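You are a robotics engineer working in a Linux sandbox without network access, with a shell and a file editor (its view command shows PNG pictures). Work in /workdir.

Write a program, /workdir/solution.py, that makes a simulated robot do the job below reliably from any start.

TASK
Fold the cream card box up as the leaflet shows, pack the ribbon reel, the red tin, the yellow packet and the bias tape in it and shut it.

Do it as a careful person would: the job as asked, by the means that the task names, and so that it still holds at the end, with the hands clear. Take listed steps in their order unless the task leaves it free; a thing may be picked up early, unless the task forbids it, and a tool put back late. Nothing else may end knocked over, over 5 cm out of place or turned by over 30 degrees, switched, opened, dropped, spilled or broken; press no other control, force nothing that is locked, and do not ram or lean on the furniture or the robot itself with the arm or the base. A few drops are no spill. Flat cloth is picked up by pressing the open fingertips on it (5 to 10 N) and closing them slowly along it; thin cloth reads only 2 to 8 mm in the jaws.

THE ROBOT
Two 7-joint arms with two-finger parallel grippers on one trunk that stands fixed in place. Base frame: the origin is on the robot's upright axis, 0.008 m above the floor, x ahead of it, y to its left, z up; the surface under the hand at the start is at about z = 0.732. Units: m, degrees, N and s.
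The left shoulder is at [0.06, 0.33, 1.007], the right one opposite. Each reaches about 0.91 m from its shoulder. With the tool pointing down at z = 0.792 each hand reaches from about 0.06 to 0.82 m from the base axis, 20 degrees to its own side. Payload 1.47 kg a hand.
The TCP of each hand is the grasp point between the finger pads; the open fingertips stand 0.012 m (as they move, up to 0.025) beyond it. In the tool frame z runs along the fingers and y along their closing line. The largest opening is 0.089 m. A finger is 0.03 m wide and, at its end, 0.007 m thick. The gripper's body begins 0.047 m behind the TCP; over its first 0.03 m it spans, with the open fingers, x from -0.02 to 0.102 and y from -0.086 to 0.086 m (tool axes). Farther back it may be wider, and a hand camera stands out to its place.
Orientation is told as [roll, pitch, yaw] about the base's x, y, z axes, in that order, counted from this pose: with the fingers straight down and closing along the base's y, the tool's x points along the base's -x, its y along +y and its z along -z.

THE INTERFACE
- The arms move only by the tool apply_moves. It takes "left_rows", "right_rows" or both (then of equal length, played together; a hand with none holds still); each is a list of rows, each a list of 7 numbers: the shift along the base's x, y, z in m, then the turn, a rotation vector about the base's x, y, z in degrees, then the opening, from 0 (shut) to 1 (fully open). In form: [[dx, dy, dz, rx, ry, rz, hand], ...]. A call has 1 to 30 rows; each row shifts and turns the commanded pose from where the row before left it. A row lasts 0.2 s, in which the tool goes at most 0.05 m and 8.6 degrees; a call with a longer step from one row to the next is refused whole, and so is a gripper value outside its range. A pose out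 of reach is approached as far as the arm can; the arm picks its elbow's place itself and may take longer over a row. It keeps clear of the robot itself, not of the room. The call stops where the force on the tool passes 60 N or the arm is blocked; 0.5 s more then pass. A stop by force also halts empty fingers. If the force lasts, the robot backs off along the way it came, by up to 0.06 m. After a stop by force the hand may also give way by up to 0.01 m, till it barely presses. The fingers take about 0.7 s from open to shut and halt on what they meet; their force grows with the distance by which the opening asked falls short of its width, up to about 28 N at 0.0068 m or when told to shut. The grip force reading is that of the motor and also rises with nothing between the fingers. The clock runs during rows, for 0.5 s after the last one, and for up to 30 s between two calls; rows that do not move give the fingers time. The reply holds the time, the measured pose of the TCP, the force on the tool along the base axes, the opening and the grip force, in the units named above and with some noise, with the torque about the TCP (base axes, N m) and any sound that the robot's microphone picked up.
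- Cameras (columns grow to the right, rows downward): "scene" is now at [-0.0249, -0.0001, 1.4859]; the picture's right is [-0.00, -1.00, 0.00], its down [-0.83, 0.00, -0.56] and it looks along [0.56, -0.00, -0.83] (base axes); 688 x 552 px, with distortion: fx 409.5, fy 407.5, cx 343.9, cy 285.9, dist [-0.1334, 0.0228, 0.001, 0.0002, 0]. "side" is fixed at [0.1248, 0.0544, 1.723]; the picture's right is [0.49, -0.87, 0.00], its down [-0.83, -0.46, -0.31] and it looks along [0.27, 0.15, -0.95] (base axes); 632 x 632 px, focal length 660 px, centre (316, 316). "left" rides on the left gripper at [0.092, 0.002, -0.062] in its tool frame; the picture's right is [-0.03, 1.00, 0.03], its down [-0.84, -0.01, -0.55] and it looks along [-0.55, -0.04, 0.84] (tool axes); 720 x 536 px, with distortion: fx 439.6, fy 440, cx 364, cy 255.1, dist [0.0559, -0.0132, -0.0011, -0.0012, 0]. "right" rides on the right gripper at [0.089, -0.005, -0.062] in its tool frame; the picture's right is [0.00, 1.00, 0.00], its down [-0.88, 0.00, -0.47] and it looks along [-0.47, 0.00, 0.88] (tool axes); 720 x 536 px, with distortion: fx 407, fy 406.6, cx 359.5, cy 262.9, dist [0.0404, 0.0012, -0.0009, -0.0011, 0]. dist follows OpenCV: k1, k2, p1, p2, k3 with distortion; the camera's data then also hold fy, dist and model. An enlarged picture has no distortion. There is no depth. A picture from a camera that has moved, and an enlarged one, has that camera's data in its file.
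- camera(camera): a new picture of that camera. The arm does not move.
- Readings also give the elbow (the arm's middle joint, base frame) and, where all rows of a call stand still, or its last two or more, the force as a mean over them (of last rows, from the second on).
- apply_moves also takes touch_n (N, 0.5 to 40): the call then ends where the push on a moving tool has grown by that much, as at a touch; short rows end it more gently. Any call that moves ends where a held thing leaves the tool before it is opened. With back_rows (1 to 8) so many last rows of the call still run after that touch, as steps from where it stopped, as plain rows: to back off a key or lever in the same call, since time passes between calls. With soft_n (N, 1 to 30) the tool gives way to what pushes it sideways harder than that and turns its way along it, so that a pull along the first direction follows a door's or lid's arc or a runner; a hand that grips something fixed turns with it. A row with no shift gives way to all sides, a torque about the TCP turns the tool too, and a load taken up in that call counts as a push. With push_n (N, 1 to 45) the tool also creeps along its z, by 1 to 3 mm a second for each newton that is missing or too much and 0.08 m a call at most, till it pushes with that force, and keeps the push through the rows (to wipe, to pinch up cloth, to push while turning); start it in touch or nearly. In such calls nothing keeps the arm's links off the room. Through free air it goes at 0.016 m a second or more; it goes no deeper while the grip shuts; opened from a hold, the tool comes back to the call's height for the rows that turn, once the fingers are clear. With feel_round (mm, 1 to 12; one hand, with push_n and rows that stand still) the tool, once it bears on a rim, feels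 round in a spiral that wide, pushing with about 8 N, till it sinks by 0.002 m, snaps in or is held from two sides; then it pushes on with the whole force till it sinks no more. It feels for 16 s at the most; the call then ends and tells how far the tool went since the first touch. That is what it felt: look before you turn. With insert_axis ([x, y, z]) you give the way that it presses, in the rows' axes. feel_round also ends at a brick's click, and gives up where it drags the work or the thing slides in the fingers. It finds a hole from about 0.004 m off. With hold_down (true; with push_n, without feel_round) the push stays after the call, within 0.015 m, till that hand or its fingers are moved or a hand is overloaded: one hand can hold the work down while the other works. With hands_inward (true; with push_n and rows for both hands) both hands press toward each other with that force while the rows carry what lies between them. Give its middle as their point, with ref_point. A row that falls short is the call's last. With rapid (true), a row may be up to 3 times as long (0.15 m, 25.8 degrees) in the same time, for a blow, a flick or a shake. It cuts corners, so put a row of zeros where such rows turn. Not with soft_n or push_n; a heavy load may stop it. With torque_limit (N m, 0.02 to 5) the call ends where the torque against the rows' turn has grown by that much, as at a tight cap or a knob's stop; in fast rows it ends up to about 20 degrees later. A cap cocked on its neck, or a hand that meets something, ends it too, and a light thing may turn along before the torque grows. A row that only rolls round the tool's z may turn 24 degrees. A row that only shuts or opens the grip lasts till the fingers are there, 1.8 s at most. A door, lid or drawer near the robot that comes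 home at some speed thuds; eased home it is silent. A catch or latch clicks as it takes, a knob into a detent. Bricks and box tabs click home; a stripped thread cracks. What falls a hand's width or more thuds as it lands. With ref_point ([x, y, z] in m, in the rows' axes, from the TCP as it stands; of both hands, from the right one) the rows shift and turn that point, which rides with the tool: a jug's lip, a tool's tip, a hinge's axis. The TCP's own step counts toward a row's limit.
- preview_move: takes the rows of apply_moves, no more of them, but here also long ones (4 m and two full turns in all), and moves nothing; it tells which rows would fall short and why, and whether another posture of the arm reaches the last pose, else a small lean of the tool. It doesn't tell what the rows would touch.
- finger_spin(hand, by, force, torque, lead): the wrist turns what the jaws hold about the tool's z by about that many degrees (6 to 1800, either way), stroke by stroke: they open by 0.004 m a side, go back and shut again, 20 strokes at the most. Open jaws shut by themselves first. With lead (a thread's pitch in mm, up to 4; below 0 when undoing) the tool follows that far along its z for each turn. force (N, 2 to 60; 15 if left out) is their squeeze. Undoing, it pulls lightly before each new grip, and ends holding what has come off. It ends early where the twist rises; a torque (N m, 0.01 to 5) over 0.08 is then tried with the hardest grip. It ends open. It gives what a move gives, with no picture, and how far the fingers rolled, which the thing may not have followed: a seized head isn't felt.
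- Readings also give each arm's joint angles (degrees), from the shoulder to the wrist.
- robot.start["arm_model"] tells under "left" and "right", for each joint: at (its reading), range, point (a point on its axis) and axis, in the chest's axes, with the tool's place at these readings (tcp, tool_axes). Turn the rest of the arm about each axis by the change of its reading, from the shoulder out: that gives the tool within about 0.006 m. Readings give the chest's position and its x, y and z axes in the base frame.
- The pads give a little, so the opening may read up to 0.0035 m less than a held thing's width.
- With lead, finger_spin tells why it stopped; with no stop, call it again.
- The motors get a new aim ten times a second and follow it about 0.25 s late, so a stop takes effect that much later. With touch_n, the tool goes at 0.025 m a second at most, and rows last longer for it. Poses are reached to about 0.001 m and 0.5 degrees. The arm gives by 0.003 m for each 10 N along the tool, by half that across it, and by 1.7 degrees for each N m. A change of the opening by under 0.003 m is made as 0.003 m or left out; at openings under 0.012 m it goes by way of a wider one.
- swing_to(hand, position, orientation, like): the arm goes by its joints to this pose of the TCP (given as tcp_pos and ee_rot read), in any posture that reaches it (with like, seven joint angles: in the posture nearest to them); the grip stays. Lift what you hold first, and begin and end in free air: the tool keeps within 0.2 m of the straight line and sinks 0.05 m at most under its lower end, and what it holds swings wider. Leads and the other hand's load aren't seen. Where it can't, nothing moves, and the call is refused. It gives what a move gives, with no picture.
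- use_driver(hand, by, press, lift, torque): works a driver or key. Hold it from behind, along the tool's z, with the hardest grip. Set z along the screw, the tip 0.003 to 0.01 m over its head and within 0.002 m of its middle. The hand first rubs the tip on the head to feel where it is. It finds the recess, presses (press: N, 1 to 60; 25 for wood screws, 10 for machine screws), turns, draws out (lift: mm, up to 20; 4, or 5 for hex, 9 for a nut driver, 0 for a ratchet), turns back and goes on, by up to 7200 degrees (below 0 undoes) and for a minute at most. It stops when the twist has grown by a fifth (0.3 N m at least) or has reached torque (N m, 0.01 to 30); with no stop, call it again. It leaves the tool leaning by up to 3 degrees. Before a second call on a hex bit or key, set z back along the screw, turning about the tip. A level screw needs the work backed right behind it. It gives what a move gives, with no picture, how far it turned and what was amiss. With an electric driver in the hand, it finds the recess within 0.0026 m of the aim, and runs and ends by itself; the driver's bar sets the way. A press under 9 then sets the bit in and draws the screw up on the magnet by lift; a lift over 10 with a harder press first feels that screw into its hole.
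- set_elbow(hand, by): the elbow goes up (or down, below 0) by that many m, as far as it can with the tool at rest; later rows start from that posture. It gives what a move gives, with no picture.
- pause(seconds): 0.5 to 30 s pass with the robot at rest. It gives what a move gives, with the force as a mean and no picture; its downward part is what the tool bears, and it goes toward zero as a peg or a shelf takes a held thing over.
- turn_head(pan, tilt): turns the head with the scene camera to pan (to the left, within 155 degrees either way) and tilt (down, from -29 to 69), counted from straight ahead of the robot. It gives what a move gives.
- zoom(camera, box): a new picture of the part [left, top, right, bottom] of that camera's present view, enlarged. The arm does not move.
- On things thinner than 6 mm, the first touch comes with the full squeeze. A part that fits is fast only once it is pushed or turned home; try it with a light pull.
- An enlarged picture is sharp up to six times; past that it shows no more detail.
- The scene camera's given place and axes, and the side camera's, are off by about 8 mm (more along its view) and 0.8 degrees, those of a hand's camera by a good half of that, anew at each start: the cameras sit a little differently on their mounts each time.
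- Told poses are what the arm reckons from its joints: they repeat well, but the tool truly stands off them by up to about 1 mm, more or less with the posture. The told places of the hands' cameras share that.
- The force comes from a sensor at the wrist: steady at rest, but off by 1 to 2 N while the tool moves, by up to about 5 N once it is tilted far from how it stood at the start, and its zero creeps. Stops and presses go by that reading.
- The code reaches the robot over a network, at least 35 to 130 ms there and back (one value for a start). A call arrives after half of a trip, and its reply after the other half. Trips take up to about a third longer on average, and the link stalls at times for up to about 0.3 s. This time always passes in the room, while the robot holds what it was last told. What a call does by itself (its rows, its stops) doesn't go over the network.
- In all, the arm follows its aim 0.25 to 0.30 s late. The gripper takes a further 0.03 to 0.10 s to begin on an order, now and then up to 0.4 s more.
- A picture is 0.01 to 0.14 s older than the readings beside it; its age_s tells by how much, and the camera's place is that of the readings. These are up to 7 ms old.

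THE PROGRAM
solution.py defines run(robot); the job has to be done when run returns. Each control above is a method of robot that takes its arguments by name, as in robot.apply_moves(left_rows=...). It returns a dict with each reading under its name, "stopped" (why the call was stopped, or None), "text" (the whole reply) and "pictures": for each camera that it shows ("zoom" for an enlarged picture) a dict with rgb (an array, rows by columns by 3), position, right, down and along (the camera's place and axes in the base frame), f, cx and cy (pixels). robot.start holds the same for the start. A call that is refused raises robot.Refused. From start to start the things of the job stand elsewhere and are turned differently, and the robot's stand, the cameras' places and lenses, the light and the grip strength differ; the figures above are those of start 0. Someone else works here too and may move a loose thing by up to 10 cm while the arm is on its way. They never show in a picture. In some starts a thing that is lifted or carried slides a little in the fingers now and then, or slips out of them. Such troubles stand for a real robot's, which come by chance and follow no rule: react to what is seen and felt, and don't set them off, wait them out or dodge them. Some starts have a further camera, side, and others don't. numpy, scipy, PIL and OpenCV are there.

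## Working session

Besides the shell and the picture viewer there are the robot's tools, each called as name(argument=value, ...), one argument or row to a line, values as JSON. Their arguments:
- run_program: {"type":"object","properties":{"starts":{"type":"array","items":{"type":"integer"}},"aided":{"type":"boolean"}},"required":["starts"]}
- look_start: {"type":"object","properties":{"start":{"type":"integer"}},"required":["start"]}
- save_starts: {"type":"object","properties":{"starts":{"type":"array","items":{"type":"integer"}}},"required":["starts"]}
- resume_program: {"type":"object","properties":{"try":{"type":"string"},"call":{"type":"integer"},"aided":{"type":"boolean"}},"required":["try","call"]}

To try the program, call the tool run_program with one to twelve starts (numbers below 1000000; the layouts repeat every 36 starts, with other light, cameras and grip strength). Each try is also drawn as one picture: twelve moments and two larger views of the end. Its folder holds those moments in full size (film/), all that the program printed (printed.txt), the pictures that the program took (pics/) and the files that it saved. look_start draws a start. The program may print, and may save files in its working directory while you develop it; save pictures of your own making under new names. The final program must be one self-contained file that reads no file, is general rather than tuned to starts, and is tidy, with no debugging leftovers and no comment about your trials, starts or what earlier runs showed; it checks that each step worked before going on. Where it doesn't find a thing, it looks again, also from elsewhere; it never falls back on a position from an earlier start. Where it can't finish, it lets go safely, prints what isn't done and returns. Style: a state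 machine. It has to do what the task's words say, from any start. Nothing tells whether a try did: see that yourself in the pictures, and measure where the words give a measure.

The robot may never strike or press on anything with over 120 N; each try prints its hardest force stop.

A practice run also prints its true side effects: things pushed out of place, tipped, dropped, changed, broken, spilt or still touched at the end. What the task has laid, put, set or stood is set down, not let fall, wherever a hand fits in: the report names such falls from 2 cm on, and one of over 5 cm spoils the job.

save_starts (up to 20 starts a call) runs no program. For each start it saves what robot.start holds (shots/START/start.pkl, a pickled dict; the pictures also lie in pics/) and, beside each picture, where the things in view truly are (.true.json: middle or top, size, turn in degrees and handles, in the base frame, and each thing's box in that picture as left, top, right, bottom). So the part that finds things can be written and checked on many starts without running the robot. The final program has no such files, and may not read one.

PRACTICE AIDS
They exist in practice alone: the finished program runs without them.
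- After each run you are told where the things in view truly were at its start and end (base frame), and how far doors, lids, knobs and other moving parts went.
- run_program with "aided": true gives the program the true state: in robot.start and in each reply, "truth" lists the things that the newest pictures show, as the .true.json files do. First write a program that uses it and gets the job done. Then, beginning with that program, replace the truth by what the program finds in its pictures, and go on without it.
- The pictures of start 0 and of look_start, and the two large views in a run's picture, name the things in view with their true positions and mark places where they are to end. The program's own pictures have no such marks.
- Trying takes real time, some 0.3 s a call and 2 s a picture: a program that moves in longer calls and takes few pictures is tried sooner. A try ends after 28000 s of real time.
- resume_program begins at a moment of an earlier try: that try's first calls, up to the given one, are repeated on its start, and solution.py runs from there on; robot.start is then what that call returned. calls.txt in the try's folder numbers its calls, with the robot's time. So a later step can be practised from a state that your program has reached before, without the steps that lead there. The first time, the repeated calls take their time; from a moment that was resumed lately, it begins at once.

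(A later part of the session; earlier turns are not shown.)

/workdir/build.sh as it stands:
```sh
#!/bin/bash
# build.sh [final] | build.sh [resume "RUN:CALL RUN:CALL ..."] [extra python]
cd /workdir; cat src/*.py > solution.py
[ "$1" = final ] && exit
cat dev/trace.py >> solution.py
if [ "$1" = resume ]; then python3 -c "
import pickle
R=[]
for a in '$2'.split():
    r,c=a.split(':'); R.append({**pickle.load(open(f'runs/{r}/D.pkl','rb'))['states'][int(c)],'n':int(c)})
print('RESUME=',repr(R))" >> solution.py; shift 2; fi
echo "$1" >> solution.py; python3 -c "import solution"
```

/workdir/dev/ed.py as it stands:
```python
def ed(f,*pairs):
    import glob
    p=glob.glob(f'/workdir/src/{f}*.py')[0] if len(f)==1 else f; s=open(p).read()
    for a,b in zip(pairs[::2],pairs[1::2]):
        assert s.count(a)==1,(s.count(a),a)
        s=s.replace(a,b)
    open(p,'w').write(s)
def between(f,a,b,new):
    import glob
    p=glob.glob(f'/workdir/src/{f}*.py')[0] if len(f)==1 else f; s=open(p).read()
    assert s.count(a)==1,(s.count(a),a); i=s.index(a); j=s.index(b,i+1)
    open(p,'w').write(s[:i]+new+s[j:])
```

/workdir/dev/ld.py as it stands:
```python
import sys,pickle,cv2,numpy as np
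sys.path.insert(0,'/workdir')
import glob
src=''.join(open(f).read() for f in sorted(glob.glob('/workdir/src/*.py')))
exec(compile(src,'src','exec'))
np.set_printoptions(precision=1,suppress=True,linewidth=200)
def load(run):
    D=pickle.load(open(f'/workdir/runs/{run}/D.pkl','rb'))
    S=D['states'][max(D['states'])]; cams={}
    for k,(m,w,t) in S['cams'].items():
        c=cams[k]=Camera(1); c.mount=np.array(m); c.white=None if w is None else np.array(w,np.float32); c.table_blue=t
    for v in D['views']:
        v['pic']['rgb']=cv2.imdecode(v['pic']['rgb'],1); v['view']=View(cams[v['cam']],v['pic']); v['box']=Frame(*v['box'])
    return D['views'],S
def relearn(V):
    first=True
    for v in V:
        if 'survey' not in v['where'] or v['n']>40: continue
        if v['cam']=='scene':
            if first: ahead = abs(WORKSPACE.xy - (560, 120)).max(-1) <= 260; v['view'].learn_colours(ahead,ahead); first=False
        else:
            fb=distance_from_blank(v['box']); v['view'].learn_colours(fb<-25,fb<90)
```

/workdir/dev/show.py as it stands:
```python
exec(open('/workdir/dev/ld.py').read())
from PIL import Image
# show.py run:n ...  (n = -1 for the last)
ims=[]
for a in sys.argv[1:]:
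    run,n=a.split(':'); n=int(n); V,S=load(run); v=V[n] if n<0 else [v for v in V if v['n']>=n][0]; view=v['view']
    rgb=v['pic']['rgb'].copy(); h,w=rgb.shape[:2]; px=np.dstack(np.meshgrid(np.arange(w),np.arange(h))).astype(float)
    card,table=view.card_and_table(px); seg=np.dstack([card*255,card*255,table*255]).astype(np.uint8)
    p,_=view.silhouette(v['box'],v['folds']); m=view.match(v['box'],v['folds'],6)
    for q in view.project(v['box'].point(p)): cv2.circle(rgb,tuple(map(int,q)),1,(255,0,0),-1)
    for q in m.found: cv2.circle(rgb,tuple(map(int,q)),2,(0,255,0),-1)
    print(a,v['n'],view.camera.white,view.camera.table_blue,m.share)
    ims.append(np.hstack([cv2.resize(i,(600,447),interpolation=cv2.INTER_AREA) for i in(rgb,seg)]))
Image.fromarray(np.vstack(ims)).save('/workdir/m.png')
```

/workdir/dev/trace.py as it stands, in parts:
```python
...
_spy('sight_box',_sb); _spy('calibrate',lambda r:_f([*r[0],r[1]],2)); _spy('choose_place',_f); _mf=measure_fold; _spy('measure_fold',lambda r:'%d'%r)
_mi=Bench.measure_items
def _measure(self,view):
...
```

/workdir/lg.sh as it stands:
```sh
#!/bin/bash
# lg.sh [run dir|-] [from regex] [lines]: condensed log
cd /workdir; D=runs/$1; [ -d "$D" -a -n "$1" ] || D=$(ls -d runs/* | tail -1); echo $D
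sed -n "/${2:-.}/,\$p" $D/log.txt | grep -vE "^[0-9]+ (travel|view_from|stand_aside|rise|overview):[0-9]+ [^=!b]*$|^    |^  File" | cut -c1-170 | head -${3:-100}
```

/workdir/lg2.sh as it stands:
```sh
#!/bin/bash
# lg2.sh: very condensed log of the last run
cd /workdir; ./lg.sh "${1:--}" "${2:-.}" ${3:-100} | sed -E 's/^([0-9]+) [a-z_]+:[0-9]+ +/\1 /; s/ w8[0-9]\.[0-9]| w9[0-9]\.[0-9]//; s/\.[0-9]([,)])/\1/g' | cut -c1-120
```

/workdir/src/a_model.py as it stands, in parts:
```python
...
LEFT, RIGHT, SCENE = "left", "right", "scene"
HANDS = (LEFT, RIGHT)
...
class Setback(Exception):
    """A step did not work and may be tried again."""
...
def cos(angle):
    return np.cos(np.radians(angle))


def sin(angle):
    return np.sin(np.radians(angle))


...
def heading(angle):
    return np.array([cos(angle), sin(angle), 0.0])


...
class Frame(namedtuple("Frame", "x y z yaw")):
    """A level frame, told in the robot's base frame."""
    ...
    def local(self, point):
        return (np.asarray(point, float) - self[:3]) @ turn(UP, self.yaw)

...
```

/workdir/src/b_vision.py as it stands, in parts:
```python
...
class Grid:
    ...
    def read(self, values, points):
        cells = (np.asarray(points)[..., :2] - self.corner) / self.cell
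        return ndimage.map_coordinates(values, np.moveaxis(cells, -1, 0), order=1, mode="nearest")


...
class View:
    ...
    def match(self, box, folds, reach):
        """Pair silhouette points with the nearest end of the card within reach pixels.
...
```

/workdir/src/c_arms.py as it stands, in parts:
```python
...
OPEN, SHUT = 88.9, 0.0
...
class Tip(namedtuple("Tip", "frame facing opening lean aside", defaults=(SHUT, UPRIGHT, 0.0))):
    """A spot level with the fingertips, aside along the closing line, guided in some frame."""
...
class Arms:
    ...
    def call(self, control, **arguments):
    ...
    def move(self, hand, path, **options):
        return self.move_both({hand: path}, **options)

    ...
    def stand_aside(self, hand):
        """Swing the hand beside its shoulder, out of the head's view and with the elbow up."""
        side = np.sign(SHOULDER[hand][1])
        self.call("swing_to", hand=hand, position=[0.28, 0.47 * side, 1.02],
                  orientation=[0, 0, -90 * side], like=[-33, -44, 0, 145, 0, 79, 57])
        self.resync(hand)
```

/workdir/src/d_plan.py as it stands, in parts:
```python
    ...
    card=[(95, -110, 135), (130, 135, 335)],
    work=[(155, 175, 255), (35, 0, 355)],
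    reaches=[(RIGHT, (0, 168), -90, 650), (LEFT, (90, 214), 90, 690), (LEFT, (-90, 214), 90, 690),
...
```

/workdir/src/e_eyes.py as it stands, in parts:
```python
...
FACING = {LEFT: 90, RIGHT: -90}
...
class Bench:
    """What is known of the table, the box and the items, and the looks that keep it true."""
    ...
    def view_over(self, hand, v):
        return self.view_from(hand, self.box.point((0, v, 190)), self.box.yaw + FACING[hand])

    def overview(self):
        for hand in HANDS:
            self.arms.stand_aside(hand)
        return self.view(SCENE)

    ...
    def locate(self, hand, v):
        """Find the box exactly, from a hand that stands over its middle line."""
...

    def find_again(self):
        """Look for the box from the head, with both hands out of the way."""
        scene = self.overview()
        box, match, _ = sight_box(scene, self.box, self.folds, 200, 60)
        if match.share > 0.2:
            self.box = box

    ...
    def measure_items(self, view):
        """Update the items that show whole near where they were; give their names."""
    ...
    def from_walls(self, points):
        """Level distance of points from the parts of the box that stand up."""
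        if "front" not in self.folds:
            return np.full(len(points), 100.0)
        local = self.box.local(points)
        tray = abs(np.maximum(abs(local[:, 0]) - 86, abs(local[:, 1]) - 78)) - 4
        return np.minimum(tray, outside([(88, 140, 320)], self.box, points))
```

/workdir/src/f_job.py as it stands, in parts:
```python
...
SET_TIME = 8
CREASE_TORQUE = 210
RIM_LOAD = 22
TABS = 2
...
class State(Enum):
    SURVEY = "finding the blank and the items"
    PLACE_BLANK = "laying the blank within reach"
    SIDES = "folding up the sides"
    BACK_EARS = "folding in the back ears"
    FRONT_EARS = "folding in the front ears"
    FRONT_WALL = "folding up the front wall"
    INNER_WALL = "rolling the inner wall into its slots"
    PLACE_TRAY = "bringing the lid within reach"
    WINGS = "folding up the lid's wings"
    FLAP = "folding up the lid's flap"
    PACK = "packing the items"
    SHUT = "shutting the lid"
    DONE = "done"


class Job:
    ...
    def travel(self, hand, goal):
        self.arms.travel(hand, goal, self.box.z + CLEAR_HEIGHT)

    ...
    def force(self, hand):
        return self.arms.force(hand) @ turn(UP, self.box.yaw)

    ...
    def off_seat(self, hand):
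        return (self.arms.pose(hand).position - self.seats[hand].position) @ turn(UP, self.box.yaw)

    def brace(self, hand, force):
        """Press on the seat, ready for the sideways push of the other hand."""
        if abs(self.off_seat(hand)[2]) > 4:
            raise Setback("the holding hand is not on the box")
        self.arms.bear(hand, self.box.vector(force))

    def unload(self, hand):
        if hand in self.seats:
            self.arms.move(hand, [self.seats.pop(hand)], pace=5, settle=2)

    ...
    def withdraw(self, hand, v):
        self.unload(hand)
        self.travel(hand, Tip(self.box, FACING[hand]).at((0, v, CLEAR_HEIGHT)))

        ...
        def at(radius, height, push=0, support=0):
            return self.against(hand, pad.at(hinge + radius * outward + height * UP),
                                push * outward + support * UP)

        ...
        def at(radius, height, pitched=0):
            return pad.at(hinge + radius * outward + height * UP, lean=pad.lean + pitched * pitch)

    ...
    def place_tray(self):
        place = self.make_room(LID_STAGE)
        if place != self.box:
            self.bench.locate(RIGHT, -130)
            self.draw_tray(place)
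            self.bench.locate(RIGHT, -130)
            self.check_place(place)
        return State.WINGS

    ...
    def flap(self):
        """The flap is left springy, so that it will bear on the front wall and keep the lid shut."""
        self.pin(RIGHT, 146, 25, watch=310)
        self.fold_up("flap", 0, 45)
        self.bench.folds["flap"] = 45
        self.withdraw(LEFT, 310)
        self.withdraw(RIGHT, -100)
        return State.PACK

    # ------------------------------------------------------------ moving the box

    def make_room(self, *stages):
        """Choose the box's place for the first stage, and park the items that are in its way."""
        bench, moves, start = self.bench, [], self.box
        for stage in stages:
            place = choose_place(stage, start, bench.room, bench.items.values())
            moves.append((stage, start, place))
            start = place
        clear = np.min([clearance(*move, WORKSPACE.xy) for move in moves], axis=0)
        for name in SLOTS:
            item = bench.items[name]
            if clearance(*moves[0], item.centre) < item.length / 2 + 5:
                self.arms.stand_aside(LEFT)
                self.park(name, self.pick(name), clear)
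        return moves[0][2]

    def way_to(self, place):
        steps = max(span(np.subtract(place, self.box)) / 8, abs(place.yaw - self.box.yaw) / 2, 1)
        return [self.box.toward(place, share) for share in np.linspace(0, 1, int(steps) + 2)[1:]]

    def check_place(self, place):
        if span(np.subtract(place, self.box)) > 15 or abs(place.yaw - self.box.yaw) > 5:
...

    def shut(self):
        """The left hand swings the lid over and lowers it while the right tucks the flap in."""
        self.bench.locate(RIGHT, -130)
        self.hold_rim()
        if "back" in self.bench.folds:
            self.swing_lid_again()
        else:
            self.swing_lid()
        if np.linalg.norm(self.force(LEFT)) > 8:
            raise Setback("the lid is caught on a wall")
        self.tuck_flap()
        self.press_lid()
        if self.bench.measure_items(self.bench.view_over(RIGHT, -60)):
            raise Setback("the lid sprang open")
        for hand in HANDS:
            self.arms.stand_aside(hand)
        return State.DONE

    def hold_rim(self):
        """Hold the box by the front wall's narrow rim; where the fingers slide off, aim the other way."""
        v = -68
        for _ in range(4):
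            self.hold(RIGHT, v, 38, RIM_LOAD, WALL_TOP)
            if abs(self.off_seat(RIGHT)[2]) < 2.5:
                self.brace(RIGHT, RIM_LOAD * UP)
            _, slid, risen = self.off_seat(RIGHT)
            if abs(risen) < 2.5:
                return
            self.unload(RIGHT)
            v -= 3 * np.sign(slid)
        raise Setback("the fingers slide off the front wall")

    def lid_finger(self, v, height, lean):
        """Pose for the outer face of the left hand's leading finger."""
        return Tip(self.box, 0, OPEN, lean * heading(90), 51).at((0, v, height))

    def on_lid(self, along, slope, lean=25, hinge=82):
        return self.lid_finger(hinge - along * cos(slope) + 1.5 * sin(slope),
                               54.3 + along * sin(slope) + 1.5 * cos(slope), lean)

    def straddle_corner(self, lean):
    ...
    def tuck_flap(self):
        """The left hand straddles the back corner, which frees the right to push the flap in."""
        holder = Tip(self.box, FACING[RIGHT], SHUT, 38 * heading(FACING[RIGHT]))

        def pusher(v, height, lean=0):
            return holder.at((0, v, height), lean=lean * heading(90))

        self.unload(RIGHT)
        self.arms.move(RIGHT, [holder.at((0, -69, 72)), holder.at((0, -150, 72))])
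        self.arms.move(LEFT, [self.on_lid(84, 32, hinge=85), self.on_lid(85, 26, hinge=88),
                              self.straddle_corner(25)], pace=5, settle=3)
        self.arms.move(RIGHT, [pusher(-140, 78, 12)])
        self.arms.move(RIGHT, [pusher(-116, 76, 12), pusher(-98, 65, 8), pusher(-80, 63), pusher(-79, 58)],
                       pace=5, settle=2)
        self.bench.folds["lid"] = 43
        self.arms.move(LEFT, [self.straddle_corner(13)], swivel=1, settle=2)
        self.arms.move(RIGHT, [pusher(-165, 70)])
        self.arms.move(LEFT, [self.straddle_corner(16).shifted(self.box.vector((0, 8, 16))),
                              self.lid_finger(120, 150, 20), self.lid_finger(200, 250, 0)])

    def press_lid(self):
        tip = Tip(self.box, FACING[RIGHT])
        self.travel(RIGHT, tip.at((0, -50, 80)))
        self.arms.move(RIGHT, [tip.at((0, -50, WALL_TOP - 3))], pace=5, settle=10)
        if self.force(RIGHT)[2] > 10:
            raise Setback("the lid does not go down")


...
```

View /workdir/m.png

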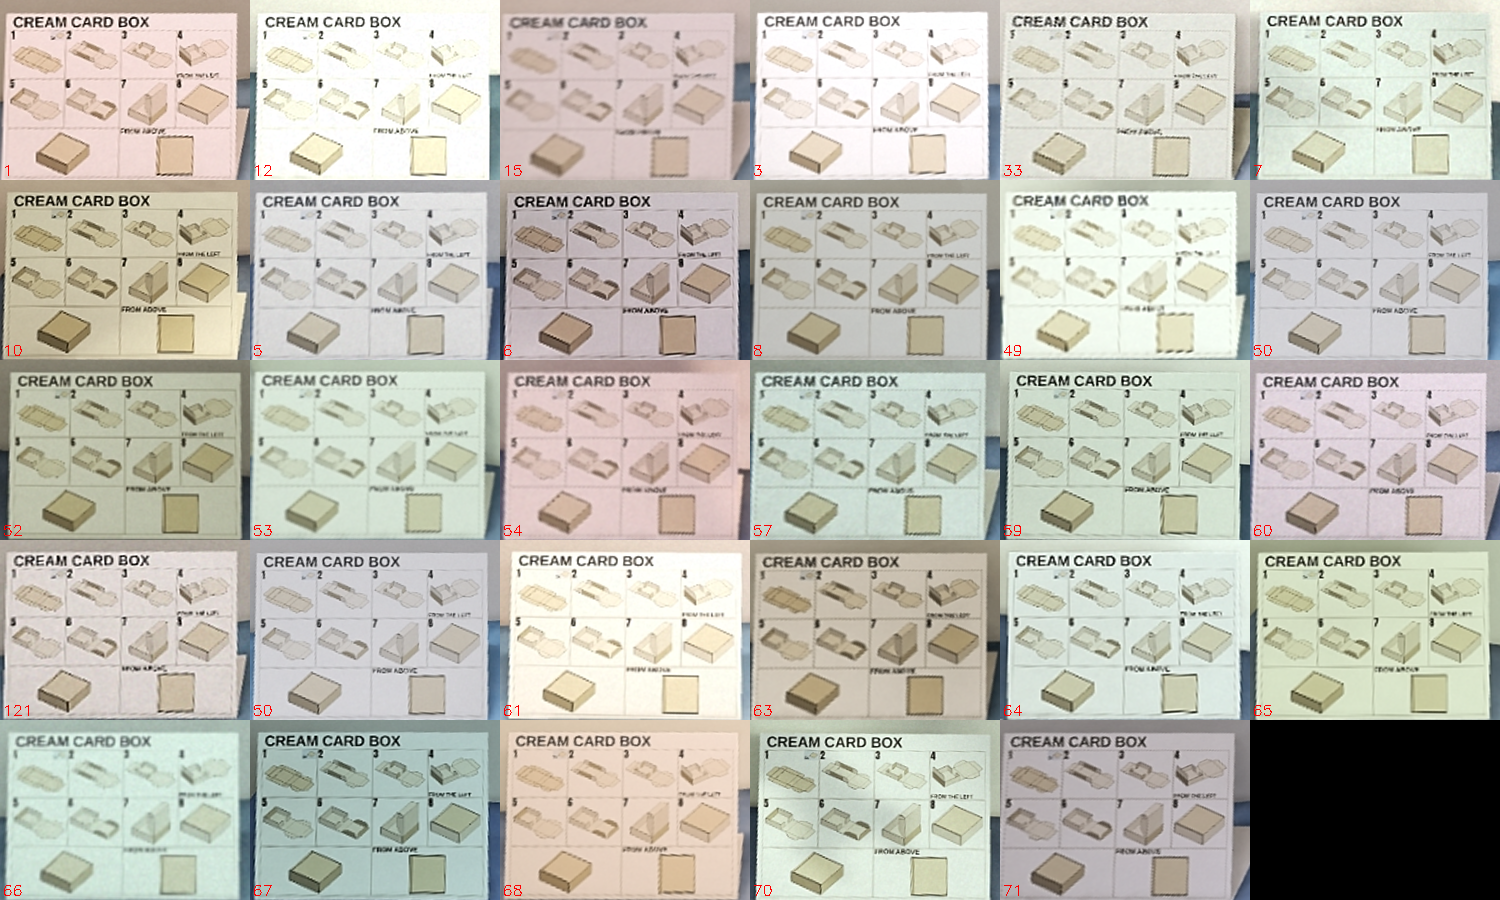

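```bash
cd /workdir && cp -r src bak/src098 && sed -n 60,119p src/d_plan.py; python3 - <<'E'
exec(open('/workdir/dev/ld.py').read())
P=[]
for d in sorted(glob.glob('/workdir/runs/0[67][5679]_start*')):
    try: S=pickle.load(open(d+'/D.pkl','rb'))['states']
    except Exception: continue
    for s in S.values():
        if s['state']=='pack':
            b=Frame(*s['box'])
            for n,v in s['items'].items():
                p=b.local(v[0])
                if abs(p[0])>85 or abs(p[1])>80: P.append((int(round(p[1],-1)),int(round(p[0],-1)),d[14:]))
print(len(set(P)),sorted(set(P))[::-1][:14])
E
```

```text
    slide = np.hypot(x - box.x, y - box.y) + 2 * abs(yaw - box.yaw)
    cost = 10 * fault + 0.3 * slide + 40 * (slide > 0) + abs(yaw - 5)
    for item in items:
        cost += 40 * (clearance(stage, box, (x, y, box.z, yaw), item.centre) < item.length / 2 + 8)
    best = cost.argmin()
    return Frame(x[best], y[best], box.z, yaw[best])


def choose_parking(item, others, room, clear):
    """A free spot on the table for an item; clear tells each cell's distance from the box's way."""
    cells = WORKSPACE.points(item.centre[2])
    distance = span(cells - SHOULDER[RIGHT])
    fault = np.maximum(item.length / 2 + 25 - clear, 0) + 3 * np.maximum(60 - room, 0)
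    fault += abs(distance - np.clip(distance, MIN_REACH, UPRIGHT_REACH - 20))
    for other in others:
        fault += np.maximum((item.length + other.length) / 2 + 35 - span(cells - other.centre), 0)
    cost = 20 * fault + span(cells - item.centre)
    return cells[np.unravel_index(cost.argmin(), cost.shape)]


class Grasp(namedtuple("Grasp", "facing pitch width opening")):
    def at(self, centre):
        """The right hand's pose, with its fingers round an item that stands there."""
        tip = Tip(Frame(*centre, self.facing), 0, self.width, self.pitch * heading(0))
        return tip.at((0, 0, 4 + 15 * abs(sin(self.pitch))))._replace(opening=self.opening)


def choose_grasp(item, others, room, walls, shunned, former):
    """How to take an item so that the fingers have space.

    walls gives the distance from the box, which the fingers' wide upper links
    have to clear too.  shunned lists facings that did not work.  A former
    grasp is kept, unless another is much better.
    """
    if item.name in ROUND:
        options = [(facing, item.width) for facing in range(0, 360, 15)]
    else:
        options = [(item.yaw + quarter, item.length if quarter % 180 else item.width)
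                   for quarter in range(0, 360, 90)]
    excess = max(0, span(item.centre - SHOULDER[RIGHT]) - UPRIGHT_REACH)
    ranked = []
    for facing, width in options:
        twist = wrist_twist(RIGHT, item.centre, facing)
        pitch = -min(35, excess / 3.5 / cos(twist)) if abs(twist) < 60 and excess > 15 else 0
        short = max(0, excess - 15 + 3.5 * pitch * cos(twist))
        change = min(20, abs(wrap(facing - former.facing))) if former else 0
        hand = Frame(*item.centre, facing)
        for gap in (12, 8, 5):
            opening = min(OPEN, width + 2 * gap)
            fingers, links = (hand.point([(x, side * (opening / 2 + y), 0) for x in (-15, 0, 15)
                                          for y in depths for side in (1, -1)])
                              for depths in ((0, 13), (0, 10, 20, 30)))
            space = min([walls(links).min()] + [other.distance(fingers).min() for other in others])
            cost = (30 * max(0, 5 - space) + 30 * max(0, 5 - walls(fingers).min())
                    + 10 * short + 10 * max(0, abs(twist) - MAX_TWIST) + 5 * change
                    + 200 * sum(abs(wrap(facing - tried)) < 20 for tried in shunned)
                    + 2 * max(0, -25 - WORKSPACE.read(room, hand.point([(110, 0, 0)]))[0])
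                    + 3 * (width - opening) + 100 * (width > item.width) + 0.1 * abs(twist + 90))
            ranked.append((cost, Grasp(facing, pitch, width, opening)))
    return min(ranked)[1]
221 [(90, -240, '076_start53'), (40, -160, '075_start6'), (30, 140, '067_start1'), (20, 280, '076_start52'), (10, -200, '079_start65'), (10, -210, '079_start65'), (0, 140, '076_start50'), (0, -210, '079_start65'), (-10, 150, '076_start50'), (-10, 140, '079_start50'), (-10, 140, '076_start50'), (-10, -140, '067_start33'), (-10, -150, '067_start33'), (-10, -170, '067_start15')]
```

```bash
cd /workdir && python3 - <<'E'
exec(open('/workdir/dev/ed.py').read())
s=open('/workdir/src/f_job.py').read()
i=s.index('    def hold_rim(self):'); j=s.index('    def lid_finger('); hold_rim=s[i:j]
between('f','    def shut(self):','    def press_lid(self):','''    def shut(self):
        """The left hand tips the lid over and lowers it while the right tucks the flap in."""
        self.hold_rim()
        self.tip_lid()
        self.tuck_flap()
        self.press_lid()
        if self.bench.measure_items(self.bench.view_over(RIGHT, -60)):
            raise Setback("the lid sprang open")
        for hand in HANDS:
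            self.arms.stand_aside(hand)
        return State.DONE

    def astride(self, lean, v=92, height=44):
        """Pose of the left hand with one finger behind the back wall and the other on the lid."""
        return Tip(self.box, 0, OPEN, lean * heading(90), -OPEN / 2).at((0, v, height))

    def tip_lid(self):
        self.travel(LEFT, self.astride(62, 280))
        self.arms.move(LEFT, [self.astride(62), self.astride(38)], pace=10, swivel=3, settle=3)
        self.bench.folds["lid"] = max(self.bench.folds["lid"], 23)
        if np.linalg.norm(self.force(LEFT)) > 8:
            raise Setback("the lid is caught on a wall")
        self.check_seat(RIGHT)

    def tuck_flap(self):
        """With the left hand astride the back corner, the right is free to push the flap in."""
        def tip(v, height, lean=0):
            return Tip(self.box, FACING[RIGHT], SHUT, lean * heading(90)).at((0, v, height))

        self.unload(RIGHT)
        self.arms.move(RIGHT, [tip(-69, 72, -RIM_LEAN), tip(-150, 72, -RIM_LEAN)])
        self.arms.move(LEFT, [self.astride(25)], swivel=3, settle=3)
        self.arms.move(RIGHT, [tip(-140, 78, 12)])
        self.arms.move(RIGHT, [tip(-116, 76, 12), tip(-98, 65, 8), tip(-80, 63), tip(-79, 58)], pace=5, settle=2)
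        self.bench.folds["lid"] = 43
        self.arms.move(LEFT, [self.astride(13)], swivel=1, settle=2)
        self.arms.move(RIGHT, [tip(-165, 70)])
        self.arms.move(LEFT, [self.astride(16, 100, 60), self.astride(20, 210, 118), self.astride(0, 295, 250)])

''')
ed('f','''    PACK = "packing''','''    BACK_WALL = "folding up the back wall and the lid"
    PACK = "packing''','RIM_LOAD = 22','RIM_LOAD, RIM_LEAN = 22, 38',
'''        self.withdraw(RIGHT, -100)
        return State.PACK
''','''        self.withdraw(RIGHT, -100)
        return State.BACK_WALL

    def back_wall(self):
        """Push back wall and lid upright by the flap; they spring back far enough to leave room for packing."""
        finger = Tip(self.box, 0, OPEN, 20 * heading(90), 51)

        def under_flap(wall):
            lid = wall + min(wall, np.interp(wall, (30, 35), (12, 15)))
            flap = lid + np.interp(wall, (30, 35), (52, 60))
            return finger.at((0, 81.6 + 52.9 * cos(wall) + 153.2 * cos(lid) + 19 * cos(flap) + 1.5 * sin(flap),
                              1.5 + 52.9 * sin(wall) + 153.2 * sin(lid) + 19 * sin(flap) - 1.5 * cos(flap)))

        self.hold_rim()
        self.travel(LEFT, finger.at((0, 335, 14)))
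        self.arms.move(LEFT, [finger.at((0, 312, 14))] + [under_flap(a) for a in (2, *range(5, 31, 5))], settle=2)
        self.check_seat(RIGHT)
        self.arms.move(LEFT, [under_flap(a) for a in range(35, 101, 5)], settle=10)
        self.arms.move(LEFT, [under_flap(a) for a in range(95, 29, -5)])
        self.withdraw(LEFT, 340)
        self.withdraw(RIGHT, -100)
        self.bench.check_lid()
        return State.PACK

'''+hold_rim.replace('        v = -68','        self.bench.locate(RIGHT, -130)\n        v = -68').replace('v, 38, RIM','v, RIM_LEAN, RIM').rstrip()+'\n',
'''        if abs(self.off_seat(hand)[2]) > 4:
            raise Setback("the holding hand is not on the box")
''','''        self.check_seat(hand)
''','''    def brace(self''','''    def check_seat(self, hand):
        if abs(self.off_seat(hand)[2]) > 4:
            raise Setback("the holding hand is not on the box")

    def brace(self''')
ed('e','''    def find_again(self):''','''    def check_lid(self):
        """See from the head that the back wall and the lid have stayed up."""
        scene = self.overview()
        self.folds = max(({**self.folds, "back": angle, "lid": angle / 5} for angle in range(0, 71, 3)),
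                         key=lambda folds: scene.match(self.box, folds, 3).share)
        if self.folds["back"] < 30:
            raise Setback("the lid fell back")

    def find_again(self):''','(88, 140, 320)','(88, 100, 320)')
ed('d','work=[(155, 175, 255), (35, 0, 355)]','work=[(190, 110, 280), (35, 0, 355)]')
ed('/workdir/dev/trace.py','_mi=Bench','''_cl=Bench.check_lid
def _check_lid(self):
    try: _cl(self)
    finally: print('  # lid',self.folds['back'])
Bench.check_lid=_check_lid
_mi=Bench''')
E
grep -h "^== pack" runs/079_start71/log.txt runs/079_start65/log.txt | head -12 | tr '\n' ' '
```

```text
== pack call 235 t 517.2 == pack call 250 t 541.3 == pack call 265 t 565.1 == pack call 289 t 605.7 == pack call 308 t 639.7 == pack call 323 t 664.7 == pack call 252 t 553.3 == pack call 267 t 578.0 == pack call 282 t 601.6 == pack call 297 t 626.6 == pack call 312 t 649.3 
```

```bash
cd /workdir && python3 - <<'E'
exec(open('/workdir/dev/ed.py').read())
ed('f','range(35, 101, 5)','range(35, 91, 5)','range(95, 29, -5)','range(85, 29, -5)')
E
./build.sh resume "079_start71:235 079_start65:252" "ONCE(); STOP='pack'
for R in RESUME: R['state']='back_wall'"
```

```text
(no output)
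```

resume_program(
  try="079_start71",
  call=235,
  aided=true,
)

```text
start 71: the program ran to its end; ended at 557 s after 17 calls; force stops 0; side effects: none; picture: runs/099_start71/film.png
truly, at the start (base frame, m): cream card box middle [0.605, 0.189, 0.75], turned -11.0 degrees; ribbon reel middle [0.367, -0.092, 0.758], turned -85.0 degrees; cream card box inside top [0.605, 0.19, 0.751], turned -11.0 degrees; red tin middle [0.554, -0.087, 0.757], turned 169.0 degrees; yellow packet middle [0.549, -0.228, 0.757], turned 15.0 degrees; bias tape middle [0.388, 0.013, 0.757], turned -119.0 degrees; cream card box left side middle [0.494, 0.211, 0.75], turned to -0.0 degrees (shut 90.0, open 0.0); cream card box left back ear middle [0.515, 0.316, 0.75], turned to 0.0 degrees (shut 90.0, open 0.0); cream card box left front ear middle [0.473, 0.106, 0.75], turned to -0.0 degrees (shut 90.0, open 0.0); cream card box back wall middle [0.626, 0.295, 0.75], turned to -0.0 degrees (shut 90.0, open 0.0); cream card box left lid wing middle [0.547, 0.419, 0.75], turned to 0.0 degrees (shut 90.0, open 0.0); cream card box front wall middle [0.583, 0.082, 0.75], turned to -0.0 degrees (shut 90.0, open 0.0); cream card box wall top middle [0.577, 0.053, 0.75], turned to -0.0 degrees (shut 90.0, open 0.0); cream card box inner wall middle [0.571, 0.024, 0.75], turned to -0.0 degrees (shut 90.0, open 0.0); cream card box lid middle [0.647, 0.396, 0.75], turned to -0.0 degrees (shut 90.0, open 0.0); cream card box right side middle [0.716, 0.166, 0.75], turned to -0.0 degrees (shut 90.0, open 0.0)
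truly, at the end (base frame, m): cream card box middle [0.508, -0.019, 0.75], turned 5.0 degrees; ribbon reel middle [0.367, -0.092, 0.758], turned -85.0 degrees; cream card box inside top [0.508, -0.017, 0.751], turned 5.0 degrees; red tin middle [0.641, -0.215, 0.757], turned 169.0 degrees; yellow packet middle [0.549, -0.228, 0.757], turned 15.0 degrees; bias tape middle [0.39, -0.189, 0.757], turned -67.0 degrees; cream card box lid flap middle [0.486, 0.229, 0.895], turned to 43.9 degrees (shut 90.0, open 0.0); cream card box left lid wing middle [0.412, 0.149, 0.845], turned to 94.1 degrees (shut 90.0, open 0.0); cream card box lid middle [0.491, 0.166, 0.827], turned to 3.5 degrees (shut 90.0, open 0.0)
truly, parts that move: cream card box left side turns from 90 (shut) to 0 (open) degrees: -0 at the start, -0 to 146.9 on the way, 89.1 at the end; cream card box left back ear turns from 90 (shut) to 0 (open) degrees: 0 at the start, -28 to 172 on the way, 90.5 at the end; cream card box left front ear turns from 90 (shut) to 0 (open) degrees: -0 at the start, -28 to 171.1 on the way, 89.6 at the end; cream card box back wall turns from 90 (shut) to 0 (open) degrees: -0 at the start, -0.1 to 34.3 on the way, 34.3 at the end; cream card box left lid wing turns from 90 (shut) to 0 (open) degrees: 0 at the start, 0 to 158.1 on the way, 94.1 at the end; cream card box front wall turns from 90 (shut) to 0 (open) degrees: -0 at the start, -0 to 90.6 on the way, 89.5 at the end; cream card box wall top turns from 90 (shut) to 0 (open) degrees: -0 at the start, -0.1 to 87.1 on the way, 85.7 at the end; cream card box inner wall turns from 90 (shut) to 0 (open) degrees: -0 at the start, -0.2 to 121.4 on the way, 93.5 at the end
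```

```bash
cd /workdir && ./lg2.sh - . 70 | cut -c1-100; python3 dev/show.py $(ls runs | tail -1):-1
```

```text
runs/099_start71
== back_wall call 235 t 517.2
236 r(0,-130,178) F(0,0,0) Sl=89 EFr=90 EFl=90 F=90 T=84 I=95 Wr=92 Wl=94 Fl=44
  # sight_box 509,-17,748,4.9 n196 share 0.90 doubt 0.9 err(-1,-1,0)
238 r(0,-67,111) w0.0 F(0,0,0) Sr=89 box(-1,-1,0,0)
239 r(1,-68,70) w0.0 F(0,0,0) EBr=92 EBl=90
240 r(-0,-67,66) w0.0 F(-2,1,22)
241 r(-0,-66,65) w0.0 F(-0,0,21)
244 l(-2,289,132) F(0,1,0) L=15 Fl=64
245 l(-1,70,192) F(-0,-0,2) Fl=69
246 l(-2,288,132) F(0,1,1) L=5 Fl=64
247 l(0,340,130) w0.0 F(0,0,-0) Fl=44
248 r(0,-67,66) w0.0 F(-2,0,3)
250 swing_to B=34
  # lid 30
The box is folded, packed and shut.
END Sr=89 Sl=89 EFr=90 EFl=90 EBr=92 EBl=90 F=90 T=86 I=94 B=34 L=4 Wr=92 Wl=94 Fl=44
099_start71:-1 252 [205.4 196.8 195.7] 0.4054926931858063 0.5985915492957746
```

View /workdir/m.png

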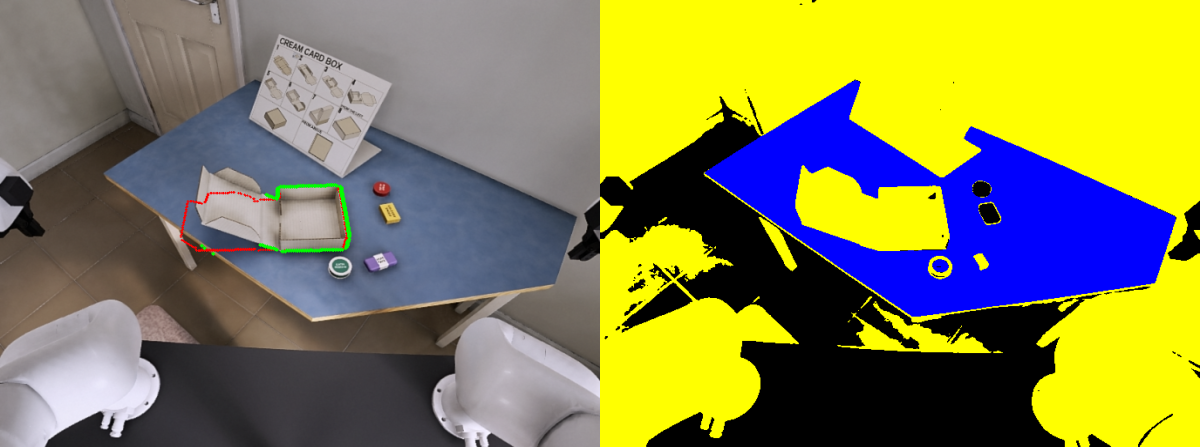

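```bash
cd /workdir && python3 - <<'E'
exec(open('/workdir/dev/ed.py').read())
between('f','    def back_wall(self):','    def hold_rim(self):','''    def back_wall(self):
        """Stand the back wall and the lid up; they spring back far enough to leave room for packing."""
        self.hold_rim()
        self.travel(LEFT, self.lid_finger(335, 14, 20))
        self.arms.move(LEFT, [self.lid_finger(82 + 219 * cos(a), 219 * sin(a), 20) for a in range(4, 41, 6)], settle=2)
        self.check_seat(RIGHT)
        self.arms.move(LEFT, self.lid_path(), pace=10, swivel=4)
        self.arms.call("pause", seconds=SET_TIME)
        self.bench.folds.update(back=45, lid=9)
        self.arms.move(LEFT, self.lid_path()[::-1] + [self.lid_finger(300, 160, 0)], pace=15, swivel=5)
        self.withdraw(RIGHT, -100)
        self.bench.check_lid()
        return State.PACK

    def lid_finger(self, v, height, lean):
        """Pose for the outer face of the left hand's leading finger."""
        return Tip(self.box, 0, OPEN, lean * heading(90), 51).at((0, v, height))

    def astride(self, lean, v=92, height=44):
        """Pose of the left hand with one finger behind the back wall and the other on the lid."""
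        return Tip(self.box, 0, OPEN, lean * heading(90), -OPEN / 2).at((0, v, height))

    def lid_path(self):
        """The leading finger slides down the rising lid, till the trailing one can push the back wall."""
        return [self.lid_finger(240, 135, 45), self.lid_finger(190, 128, 62), self.astride(62)]

''')
ed('f','''        self.travel(LEFT, self.astride(62, 280))
        self.arms.move(LEFT, [self.astride(62), self.astride(38)], pace=10, swivel=3, settle=3)''',
'''        self.travel(LEFT, self.lid_finger(290, 135, 30))
        self.arms.move(LEFT, self.lid_path() + [self.astride(38)], pace=10, swivel=3, settle=3)''',
'self.astride(20, 210, 118), self.astride(0, 295, 250)','self.lid_finger(120, 150, 20), self.lid_finger(200, 250, 0)')
E
./build.sh resume "079_start71:235 079_start65:252" "ONCE()
for R in RESUME: R['state']='back_wall'"
```

```text
(no output)
```

resume_program(
  try="079_start71",
  call=235,
  aided=true,
)

```text
start 71: the program ran to its end; ended at 539 s after 11 calls; force stops 1, the hardest at 82 N; side effects: notions box flap is still touched; picture: runs/100_start71/film.png
truly, at the start (base frame, m): cream card box middle [0.605, 0.189, 0.75], turned -11.0 degrees; ribbon reel middle [0.367, -0.092, 0.758], turned -85.0 degrees; cream card box inside top [0.605, 0.19, 0.751], turned -11.0 degrees; red tin middle [0.554, -0.087, 0.757], turned 169.0 degrees; yellow packet middle [0.549, -0.228, 0.757], turned 15.0 degrees; bias tape middle [0.388, 0.013, 0.757], turned -119.0 degrees; cream card box left side middle [0.494, 0.211, 0.75], turned to -0.0 degrees (shut 90.0, open 0.0); cream card box left back ear middle [0.515, 0.316, 0.75], turned to 0.0 degrees (shut 90.0, open 0.0); cream card box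 left front ear middle [0.473, 0.106, 0.75], turned to -0.0 degrees (shut 90.0, open 0.0); cream card box back wall middle [0.626, 0.295, 0.75], turned to -0.0 degrees (shut 90.0, open 0.0); cream card box left lid wing middle [0.547, 0.419, 0.75], turned to 0.0 degrees (shut 90.0, open 0.0); cream card box front wall middle [0.583, 0.082, 0.75], turned to -0.0 degrees (shut 90.0, open 0.0); cream card box wall top middle [0.577, 0.053, 0.75], turned to -0.0 degrees (shut 90.0, open 0.0); cream card box inner wall middle [0.571, 0.024, 0.75], turned to -0.0 degrees (shut 90.0, open 0.0); cream card box lid middle [0.647, 0.396, 0.75], turned to -0.0 degrees (shut 90.0, open 0.0); cream card box right side middle [0.716, 0.166, 0.75], turned to -0.0 degrees (shut 90.0, open 0.0)
truly, at the end (base frame, m): cream card box middle [0.509, -0.032, 0.75], turned 5.0 degrees; ribbon reel middle [0.367, -0.092, 0.758], turned -85.0 degrees; cream card box inside top [0.509, -0.03, 0.752], turned 5.0 degrees; red tin middle [0.641, -0.215, 0.757], turned 169.0 degrees; yellow packet middle [0.549, -0.228, 0.757], turned 15.0 degrees; bias tape middle [0.39, -0.189, 0.757], turned -67.0 degrees; cream card box wall top middle [0.516, -0.11, 0.803], turned to 85.4 degrees (shut 90.0, open 0.0); cream card box lid middle [0.493, 0.16, 0.808], turned to 31.8 degrees (shut 90.0, open 0.0); cream card box lid flap middle [0.488, 0.207, 0.877], turned to 78.2 degrees (shut 90.0, open 0.0); cream card box inner wall middle [0.515, -0.106, 0.777], turned to 93.8 degrees (shut 90.0, open 0.0); cream card box front wall middle [0.516, -0.113, 0.777], turned to 89.5 degrees (shut 90.0, open 0.0); cream card box right lid wing middle [0.575, 0.156, 0.826], turned to 91.5 degrees (shut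 90.0, open 0.0); cream card box left lid wing middle [0.413, 0.142, 0.826], turned to 94.1 degrees (shut 90.0, open 0.0); cream card box right side middle [0.596, -0.024, 0.777], turned to 89.0 degrees (shut 90.0, open 0.0); cream card box left side middle [0.422, -0.039, 0.777], turned to 89.0 degrees (shut 90.0, open 0.0); cream card box back wall middle [0.5, 0.076, 0.754], turned to 8.9 degrees (shut 90.0, open 0.0)
truly, parts that move: cream card box left side turns from 90 (shut) to 0 (open) degrees: -0 at the start, -0 to 89 on the way, 89 at the end; cream card box left back ear turns from 90 (shut) to 0 (open) degrees: 0 at the start, 0 to 90.5 on the way, 90.5 at the end; cream card box left front ear turns from 90 (shut) to 0 (open) degrees: -0 at the start, -0 to -0 on the way, -0 at the end; cream card box back wall turns from 90 (shut) to 0 (open) degrees: -0 at the start, -0 to 8.9 on the way, 8.9 at the end; cream card box left lid wing turns from 90 (shut) to 0 (open) degrees: 0 at the start, 0 to 94.1 on the way, 94.1 at the end; cream card box front wall turns from 90 (shut) to 0 (open) degrees: -0 at the start, -0 to 90.5 on the way, 89.5 at the end; cream card box wall top turns from 90 (shut) to 0 (open) degrees: -0 at the start, -0 to 85.5 on the way, 85.4 at the end; cream card box inner wall turns from 90 (shut) to 0 (open) degrees: -0 at the start, -0 to 94.9 on the way, 93.8 at the end
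```

```bash
cd /workdir && ./lg2.sh - . 300 | sed -n '1,/== pack/p;/== shut/,$p' | cut -c1-100; ./lg.sh - "== pack" 300 | grep -E "Setback|sight_box| [BL]=|box\("
```

```text
runs/100_start71
== back_wall call 235 t 517.2
236 r(0,-130,178) F(0,0,0) Sr=89 Sl=89 F=90 T=84 I=95 Wr=92 Wl=94 Fl=44
  # sight_box 509,-17,748,4.9 n197 share 0.90 doubt 1.0 err(-1,-1,0)
238 r(0,-67,111) w0.0 F(0,0,0) EBr=92 box(-1,-1,0,0)
239 r(0,-68,70) w0.0 F(0,0,0) EBl=90
240 r(-0,-67,66) w0.0 F(-2,1,22)
241 r(-0,-66,65) w0.0 F(-1,0,22)
244 l(-1,297,123) F(0,1,0) L=14 Fl=61
245 l(-0,177,93) F(1,-0,0) B=8 L=34 Fl=79 box(-1,-14,0,0) !!stopped in row 21 (left hand): the force
246 pause l(0,179,93) F(0,0,0) r(1,-66,64) w0.0 F(0,0,0) L=32
Setback in folding up the back wall and the lid: the move was stopped: stopped in row 21 (left hand)
Traceback (most recent call last):
RuntimeError: no retry
END Sr=89 Sl=89 EBr=92 EBl=90 F=90 T=85 I=94 B=9 L=32 Wr=92 Wl=94 Fl=78
```

```bash
cd /workdir && python3 - <<'E'
exec(open('/workdir/dev/ed.py').read())
between('f','    def back_wall(self):','    def hold_rim(self):','''    def back_wall(self):
        """Raise the lid by its flap, then slide onto it and push on till the back wall stands.

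        Both spring back far enough to leave room for packing.
        """
        def under_flap(wall, lid, flap, along):
            lid, flap = wall + lid, wall + lid + flap
            return self.lid_finger(
                81.6 + 52.9 * cos(wall) + 153.2 * cos(lid) + along * cos(flap) + 1.5 * sin(flap),
                1.5 + 52.9 * sin(wall) + 153.2 * sin(lid) + along * sin(flap) - 1.5 * cos(flap), 20)

        def on_lid(along, slope, lean):
            return self.lid_finger(82 - along * cos(slope), 54.4 + along * sin(slope), lean)

        self.hold_rim()
        self.travel(LEFT, self.lid_finger(335, 14, 20))
        self.arms.move(LEFT, [self.lid_finger(312, 14, 20)]
                       + [under_flap(a, min(a, 12), 52, 20) for a in (2, 5, 10, 15, 20, 25, 30)])
        self.check_seat(RIGHT)
        self.arms.move(LEFT, [under_flap(a, 15, 60, 18) for a in range(35, 86, 5)], settle=3)
        self.bench.folds.update(back=45, lid=18)
        self.arms.move(LEFT, [on_lid(167, *step) for step in ((70, 29), (65, 38), (60, 47), (56, 55), (54, 61))],
                       settle=2)
        self.arms.move(LEFT, [on_lid(136, 54, 57)], pace=10, settle=8)
        self.arms.move(LEFT, [self.lid_finger(220, 150, 57), self.lid_finger(280, 190, 0)], pace=15)
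        self.withdraw(RIGHT, -100)
        self.bench.check_lid()
        return State.PACK

    def lid_finger(self, v, height, lean):
        """Pose for the outer face of the left hand's leading finger."""
        return Tip(self.box, 0, OPEN, lean * heading(90), 51).at((0, v, height))

''')
ed('f','''        self.travel(LEFT, self.lid_finger(290, 135, 30))
        self.arms.move(LEFT, self.lid_path() + [self.astride(38)], pace=10, swivel=3, settle=3)
        self.bench.folds["lid"] = max(self.bench.folds["lid"], 23)
''','''        self.travel(LEFT, self.astride(62, 290))
        self.arms.move(LEFT, [self.astride(62), self.astride(38)], pace=10, swivel=3, settle=3)
''','''    def tip_lid(self):''','''    def astride(self, lean, v=92, height=44):
        """Pose of the left hand with one finger behind the back wall and the other on the lid."""
        return Tip(self.box, 0, OPEN, lean * heading(90), -OPEN / 2).at((0, v, height))

    def tip_lid(self):''')
ed('e','"lid": angle / 5','"lid": 0.4 * angle','self.folds["back"] < 30','self.folds["back"] < 36')
E
./build.sh resume "079_start71:235 079_start65:252" "ONCE()
for R in RESUME: R['state']='back_wall'"
```

```text
(no output)
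```

resume_program(
  try="079_start71",
  call=235,
  aided=true,
)

```text
start 71: the program ran to its end; ended at 637 s after 68 calls; force stops 0; side effects: the hand isn't clear of notion hooks; picture: runs/101_start71/film.png
truly, at the start (base frame, m): cream card box middle [0.605, 0.189, 0.75], turned -11.0 degrees; ribbon reel middle [0.367, -0.092, 0.758], turned -85.0 degrees; cream card box inside top [0.605, 0.19, 0.751], turned -11.0 degrees; red tin middle [0.554, -0.087, 0.757], turned 169.0 degrees; yellow packet middle [0.549, -0.228, 0.757], turned 15.0 degrees; bias tape middle [0.388, 0.013, 0.757], turned -119.0 degrees; cream card box left side middle [0.494, 0.211, 0.75], turned to -0.0 degrees (shut 90.0, open 0.0); cream card box left back ear middle [0.515, 0.316, 0.75], turned to 0.0 degrees (shut 90.0, open 0.0); cream card box left front ear middle [0.473, 0.106, 0.75], turned to -0.0 degrees (shut 90.0, open 0.0); cream card box back wall middle [0.626, 0.295, 0.75], turned to -0.0 degrees (shut 90.0, open 0.0); cream card box left lid wing middle [0.547, 0.419, 0.75], turned to 0.0 degrees (shut 90.0, open 0.0); cream card box front wall middle [0.583, 0.082, 0.75], turned to -0.0 degrees (shut 90.0, open 0.0); cream card box wall top middle [0.577, 0.053, 0.75], turned to -0.0 degrees (shut 90.0, open 0.0); cream card box inner wall middle [0.571, 0.024, 0.75], turned to -0.0 degrees (shut 90.0, open 0.0); cream card box lid middle [0.647, 0.396, 0.75], turned to -0.0 degrees (shut 90.0, open 0.0); cream card box right side middle [0.716, 0.166, 0.75], turned to -0.0 degrees (shut 90.0, open 0.0)
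truly, at the end (base frame, m): cream card box middle [0.508, -0.019, 0.75], turned 5.0 degrees; ribbon reel middle [0.533, 0.023, 0.761], turned -139.0 degrees; cream card box inside top [0.508, -0.017, 0.751], turned 5.0 degrees; red tin middle [0.712, -0.266, 0.757], turned 169.0 degrees; yellow packet middle [0.549, -0.228, 0.757], turned 15.0 degrees; bias tape middle [0.465, 0.01, 0.76], turned -85.0 degrees; cream card box front wall middle [0.516, -0.101, 0.777], turned to 89.5 degrees (shut 90.0, open 0.0); cream card box wall top middle [0.515, -0.097, 0.803], turned to 84.4 degrees (shut 90.0, open 0.0); cream card box inner wall middle [0.515, -0.094, 0.778], turned to 94.8 degrees (shut 90.0, open 0.0); cream card box right side middle [0.595, -0.011, 0.777], turned to 89.0 degrees (shut 90.0, open 0.0); cream card box left side middle [0.422, -0.027, 0.777], turned to 89.0 degrees (shut 90.0, open 0.0); cream card box right back ear middle [0.559, 0.063, 0.777], turned to 92.3 degrees (shut 90.0, open 0.0); cream card box back wall middle [0.499, 0.082, 0.768], turned to 42.4 degrees (shut 90.0, open 0.0); leaflet middle [0.9, -0.017, 0.881], turned -133.0 degrees; cream card box left back ear middle [0.444, 0.053, 0.777], turned to 90.5 degrees (shut 90.0, open 0.0); cream card box right lid wing middle [0.576, 0.13, 0.865], turned to 91.5 degrees (shut 90.0, open 0.0)
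truly, parts that move: cream card box left side turns from 90 (shut) to 0 (open) degrees: -0 at the start, -0 to 89 on the way, 89 at the end; cream card box left back ear turns from 90 (shut) to 0 (open) degrees: 0 at the start, 0 to 90.5 on the way, 90.5 at the end; cream card box left front ear turns from 90 (shut) to 0 (open) degrees: -0 at the start, -0 to 89.6 on the way, 89.6 at the end; cream card box back wall turns from 90 (shut) to 0 (open) degrees: -0 at the start, -0 to 90.5 on the way, 42.4 at the end; cream card box left lid wing turns from 90 (shut) to 0 (open) degrees: 0 at the start, 0 to 94.1 on the way, 94 at the end; cream card box front wall turns from 90 (shut) to 0 (open) degrees: -0 at the start, -0 to 90.5 on the way, 89.5 at the end; cream card box wall top turns from 90 (shut) to 0 (open) degrees: -0 at the start, -0 to 84.4 on the way, 84.4 at the end; cream card box inner wall turns from 90 (shut) to 0 (open) degrees: -0 at the start, -0 to 94.9 on the way, 94.8 at the end
```

```bash
cd /workdir && ./lg2.sh - . 300 | sed -n '7,/== pack/p;/== shut/,$p' | cut -c1-100; ./lg.sh - "== pack" 300 | grep -E "Setback|sight_box| [BL]=|box\("
```

```text
240 r(-0,-67,65) w0.0 F(-4,0,23)
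241 r(-0,-67,66) w0.0 F(0,0,21)
244 l(-1,289,133) F(1,1,-0) L=15 Fl=62
245 l(-0,90,196) F(1,0,2) B=80 L=17 Fl=68
246 l(-0,9,145) F(1,1,1) B=90 L=44 Fl=44
247 l(-0,30,122) F(1,1,1) L=36
248 l(-0,331,190) F(0,0,-0) B=42 L=18
249 r(0,-68,66) w0.0 F(-1,-0,2)
  # lid 42
== pack call 254 t 557.4
  # sight_box 508.9,-18.0,748.7,5.2 n169 share 0.87 doubt 0.7 err(-1.0,-0.9,-0.2)
257 travel:673  r(-147.0,-58.2,117.3) w88.8 F(-0.1,0.5,0.5) box(-1.0,-0.9,-0.2,0.0)
  # sight_box 508.6,-17.9,748.7,5.3 n167 share 0.86 doubt 0.7 err(-0.7,-1.0,-0.3)
  # sight_box 508.9,-17.6,748.7,5.3 n169 share 0.86 doubt 0.7 err(-1.1,-1.3,-0.3)
Setback in packing the items: the red tin is not in the fingers.
END Sr=89 Sl=89 EFl=90 EBr=92 EBl=90 F=90 T=84 I=95 B=42 L=18 Wr=92 Wl=94 Fl=44
```

```bash
cd /workdir && python3 - <<'E'
exec(open('/workdir/dev/ed.py').read())
ed('f','''        self.arms.move(LEFT, [self.astride(62), self.astride(38)], pace=10, swivel=3, settle=3)
        if np.linalg.norm(self.force(LEFT)) > 8:
            raise Setback("the lid is caught on a wall")''','''        if self.arms.move(LEFT, [self.astride(62), self.astride(38)], pace=8, swivel=3, settle=3, touch_n=10):
            raise Setback("the lid is caught on a wall")''')
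ed('e','self.folds["back"] < 36','self.folds["back"] < 33')
E
./build.sh; cp -r src bak/src102
```

```text
(no output)
```

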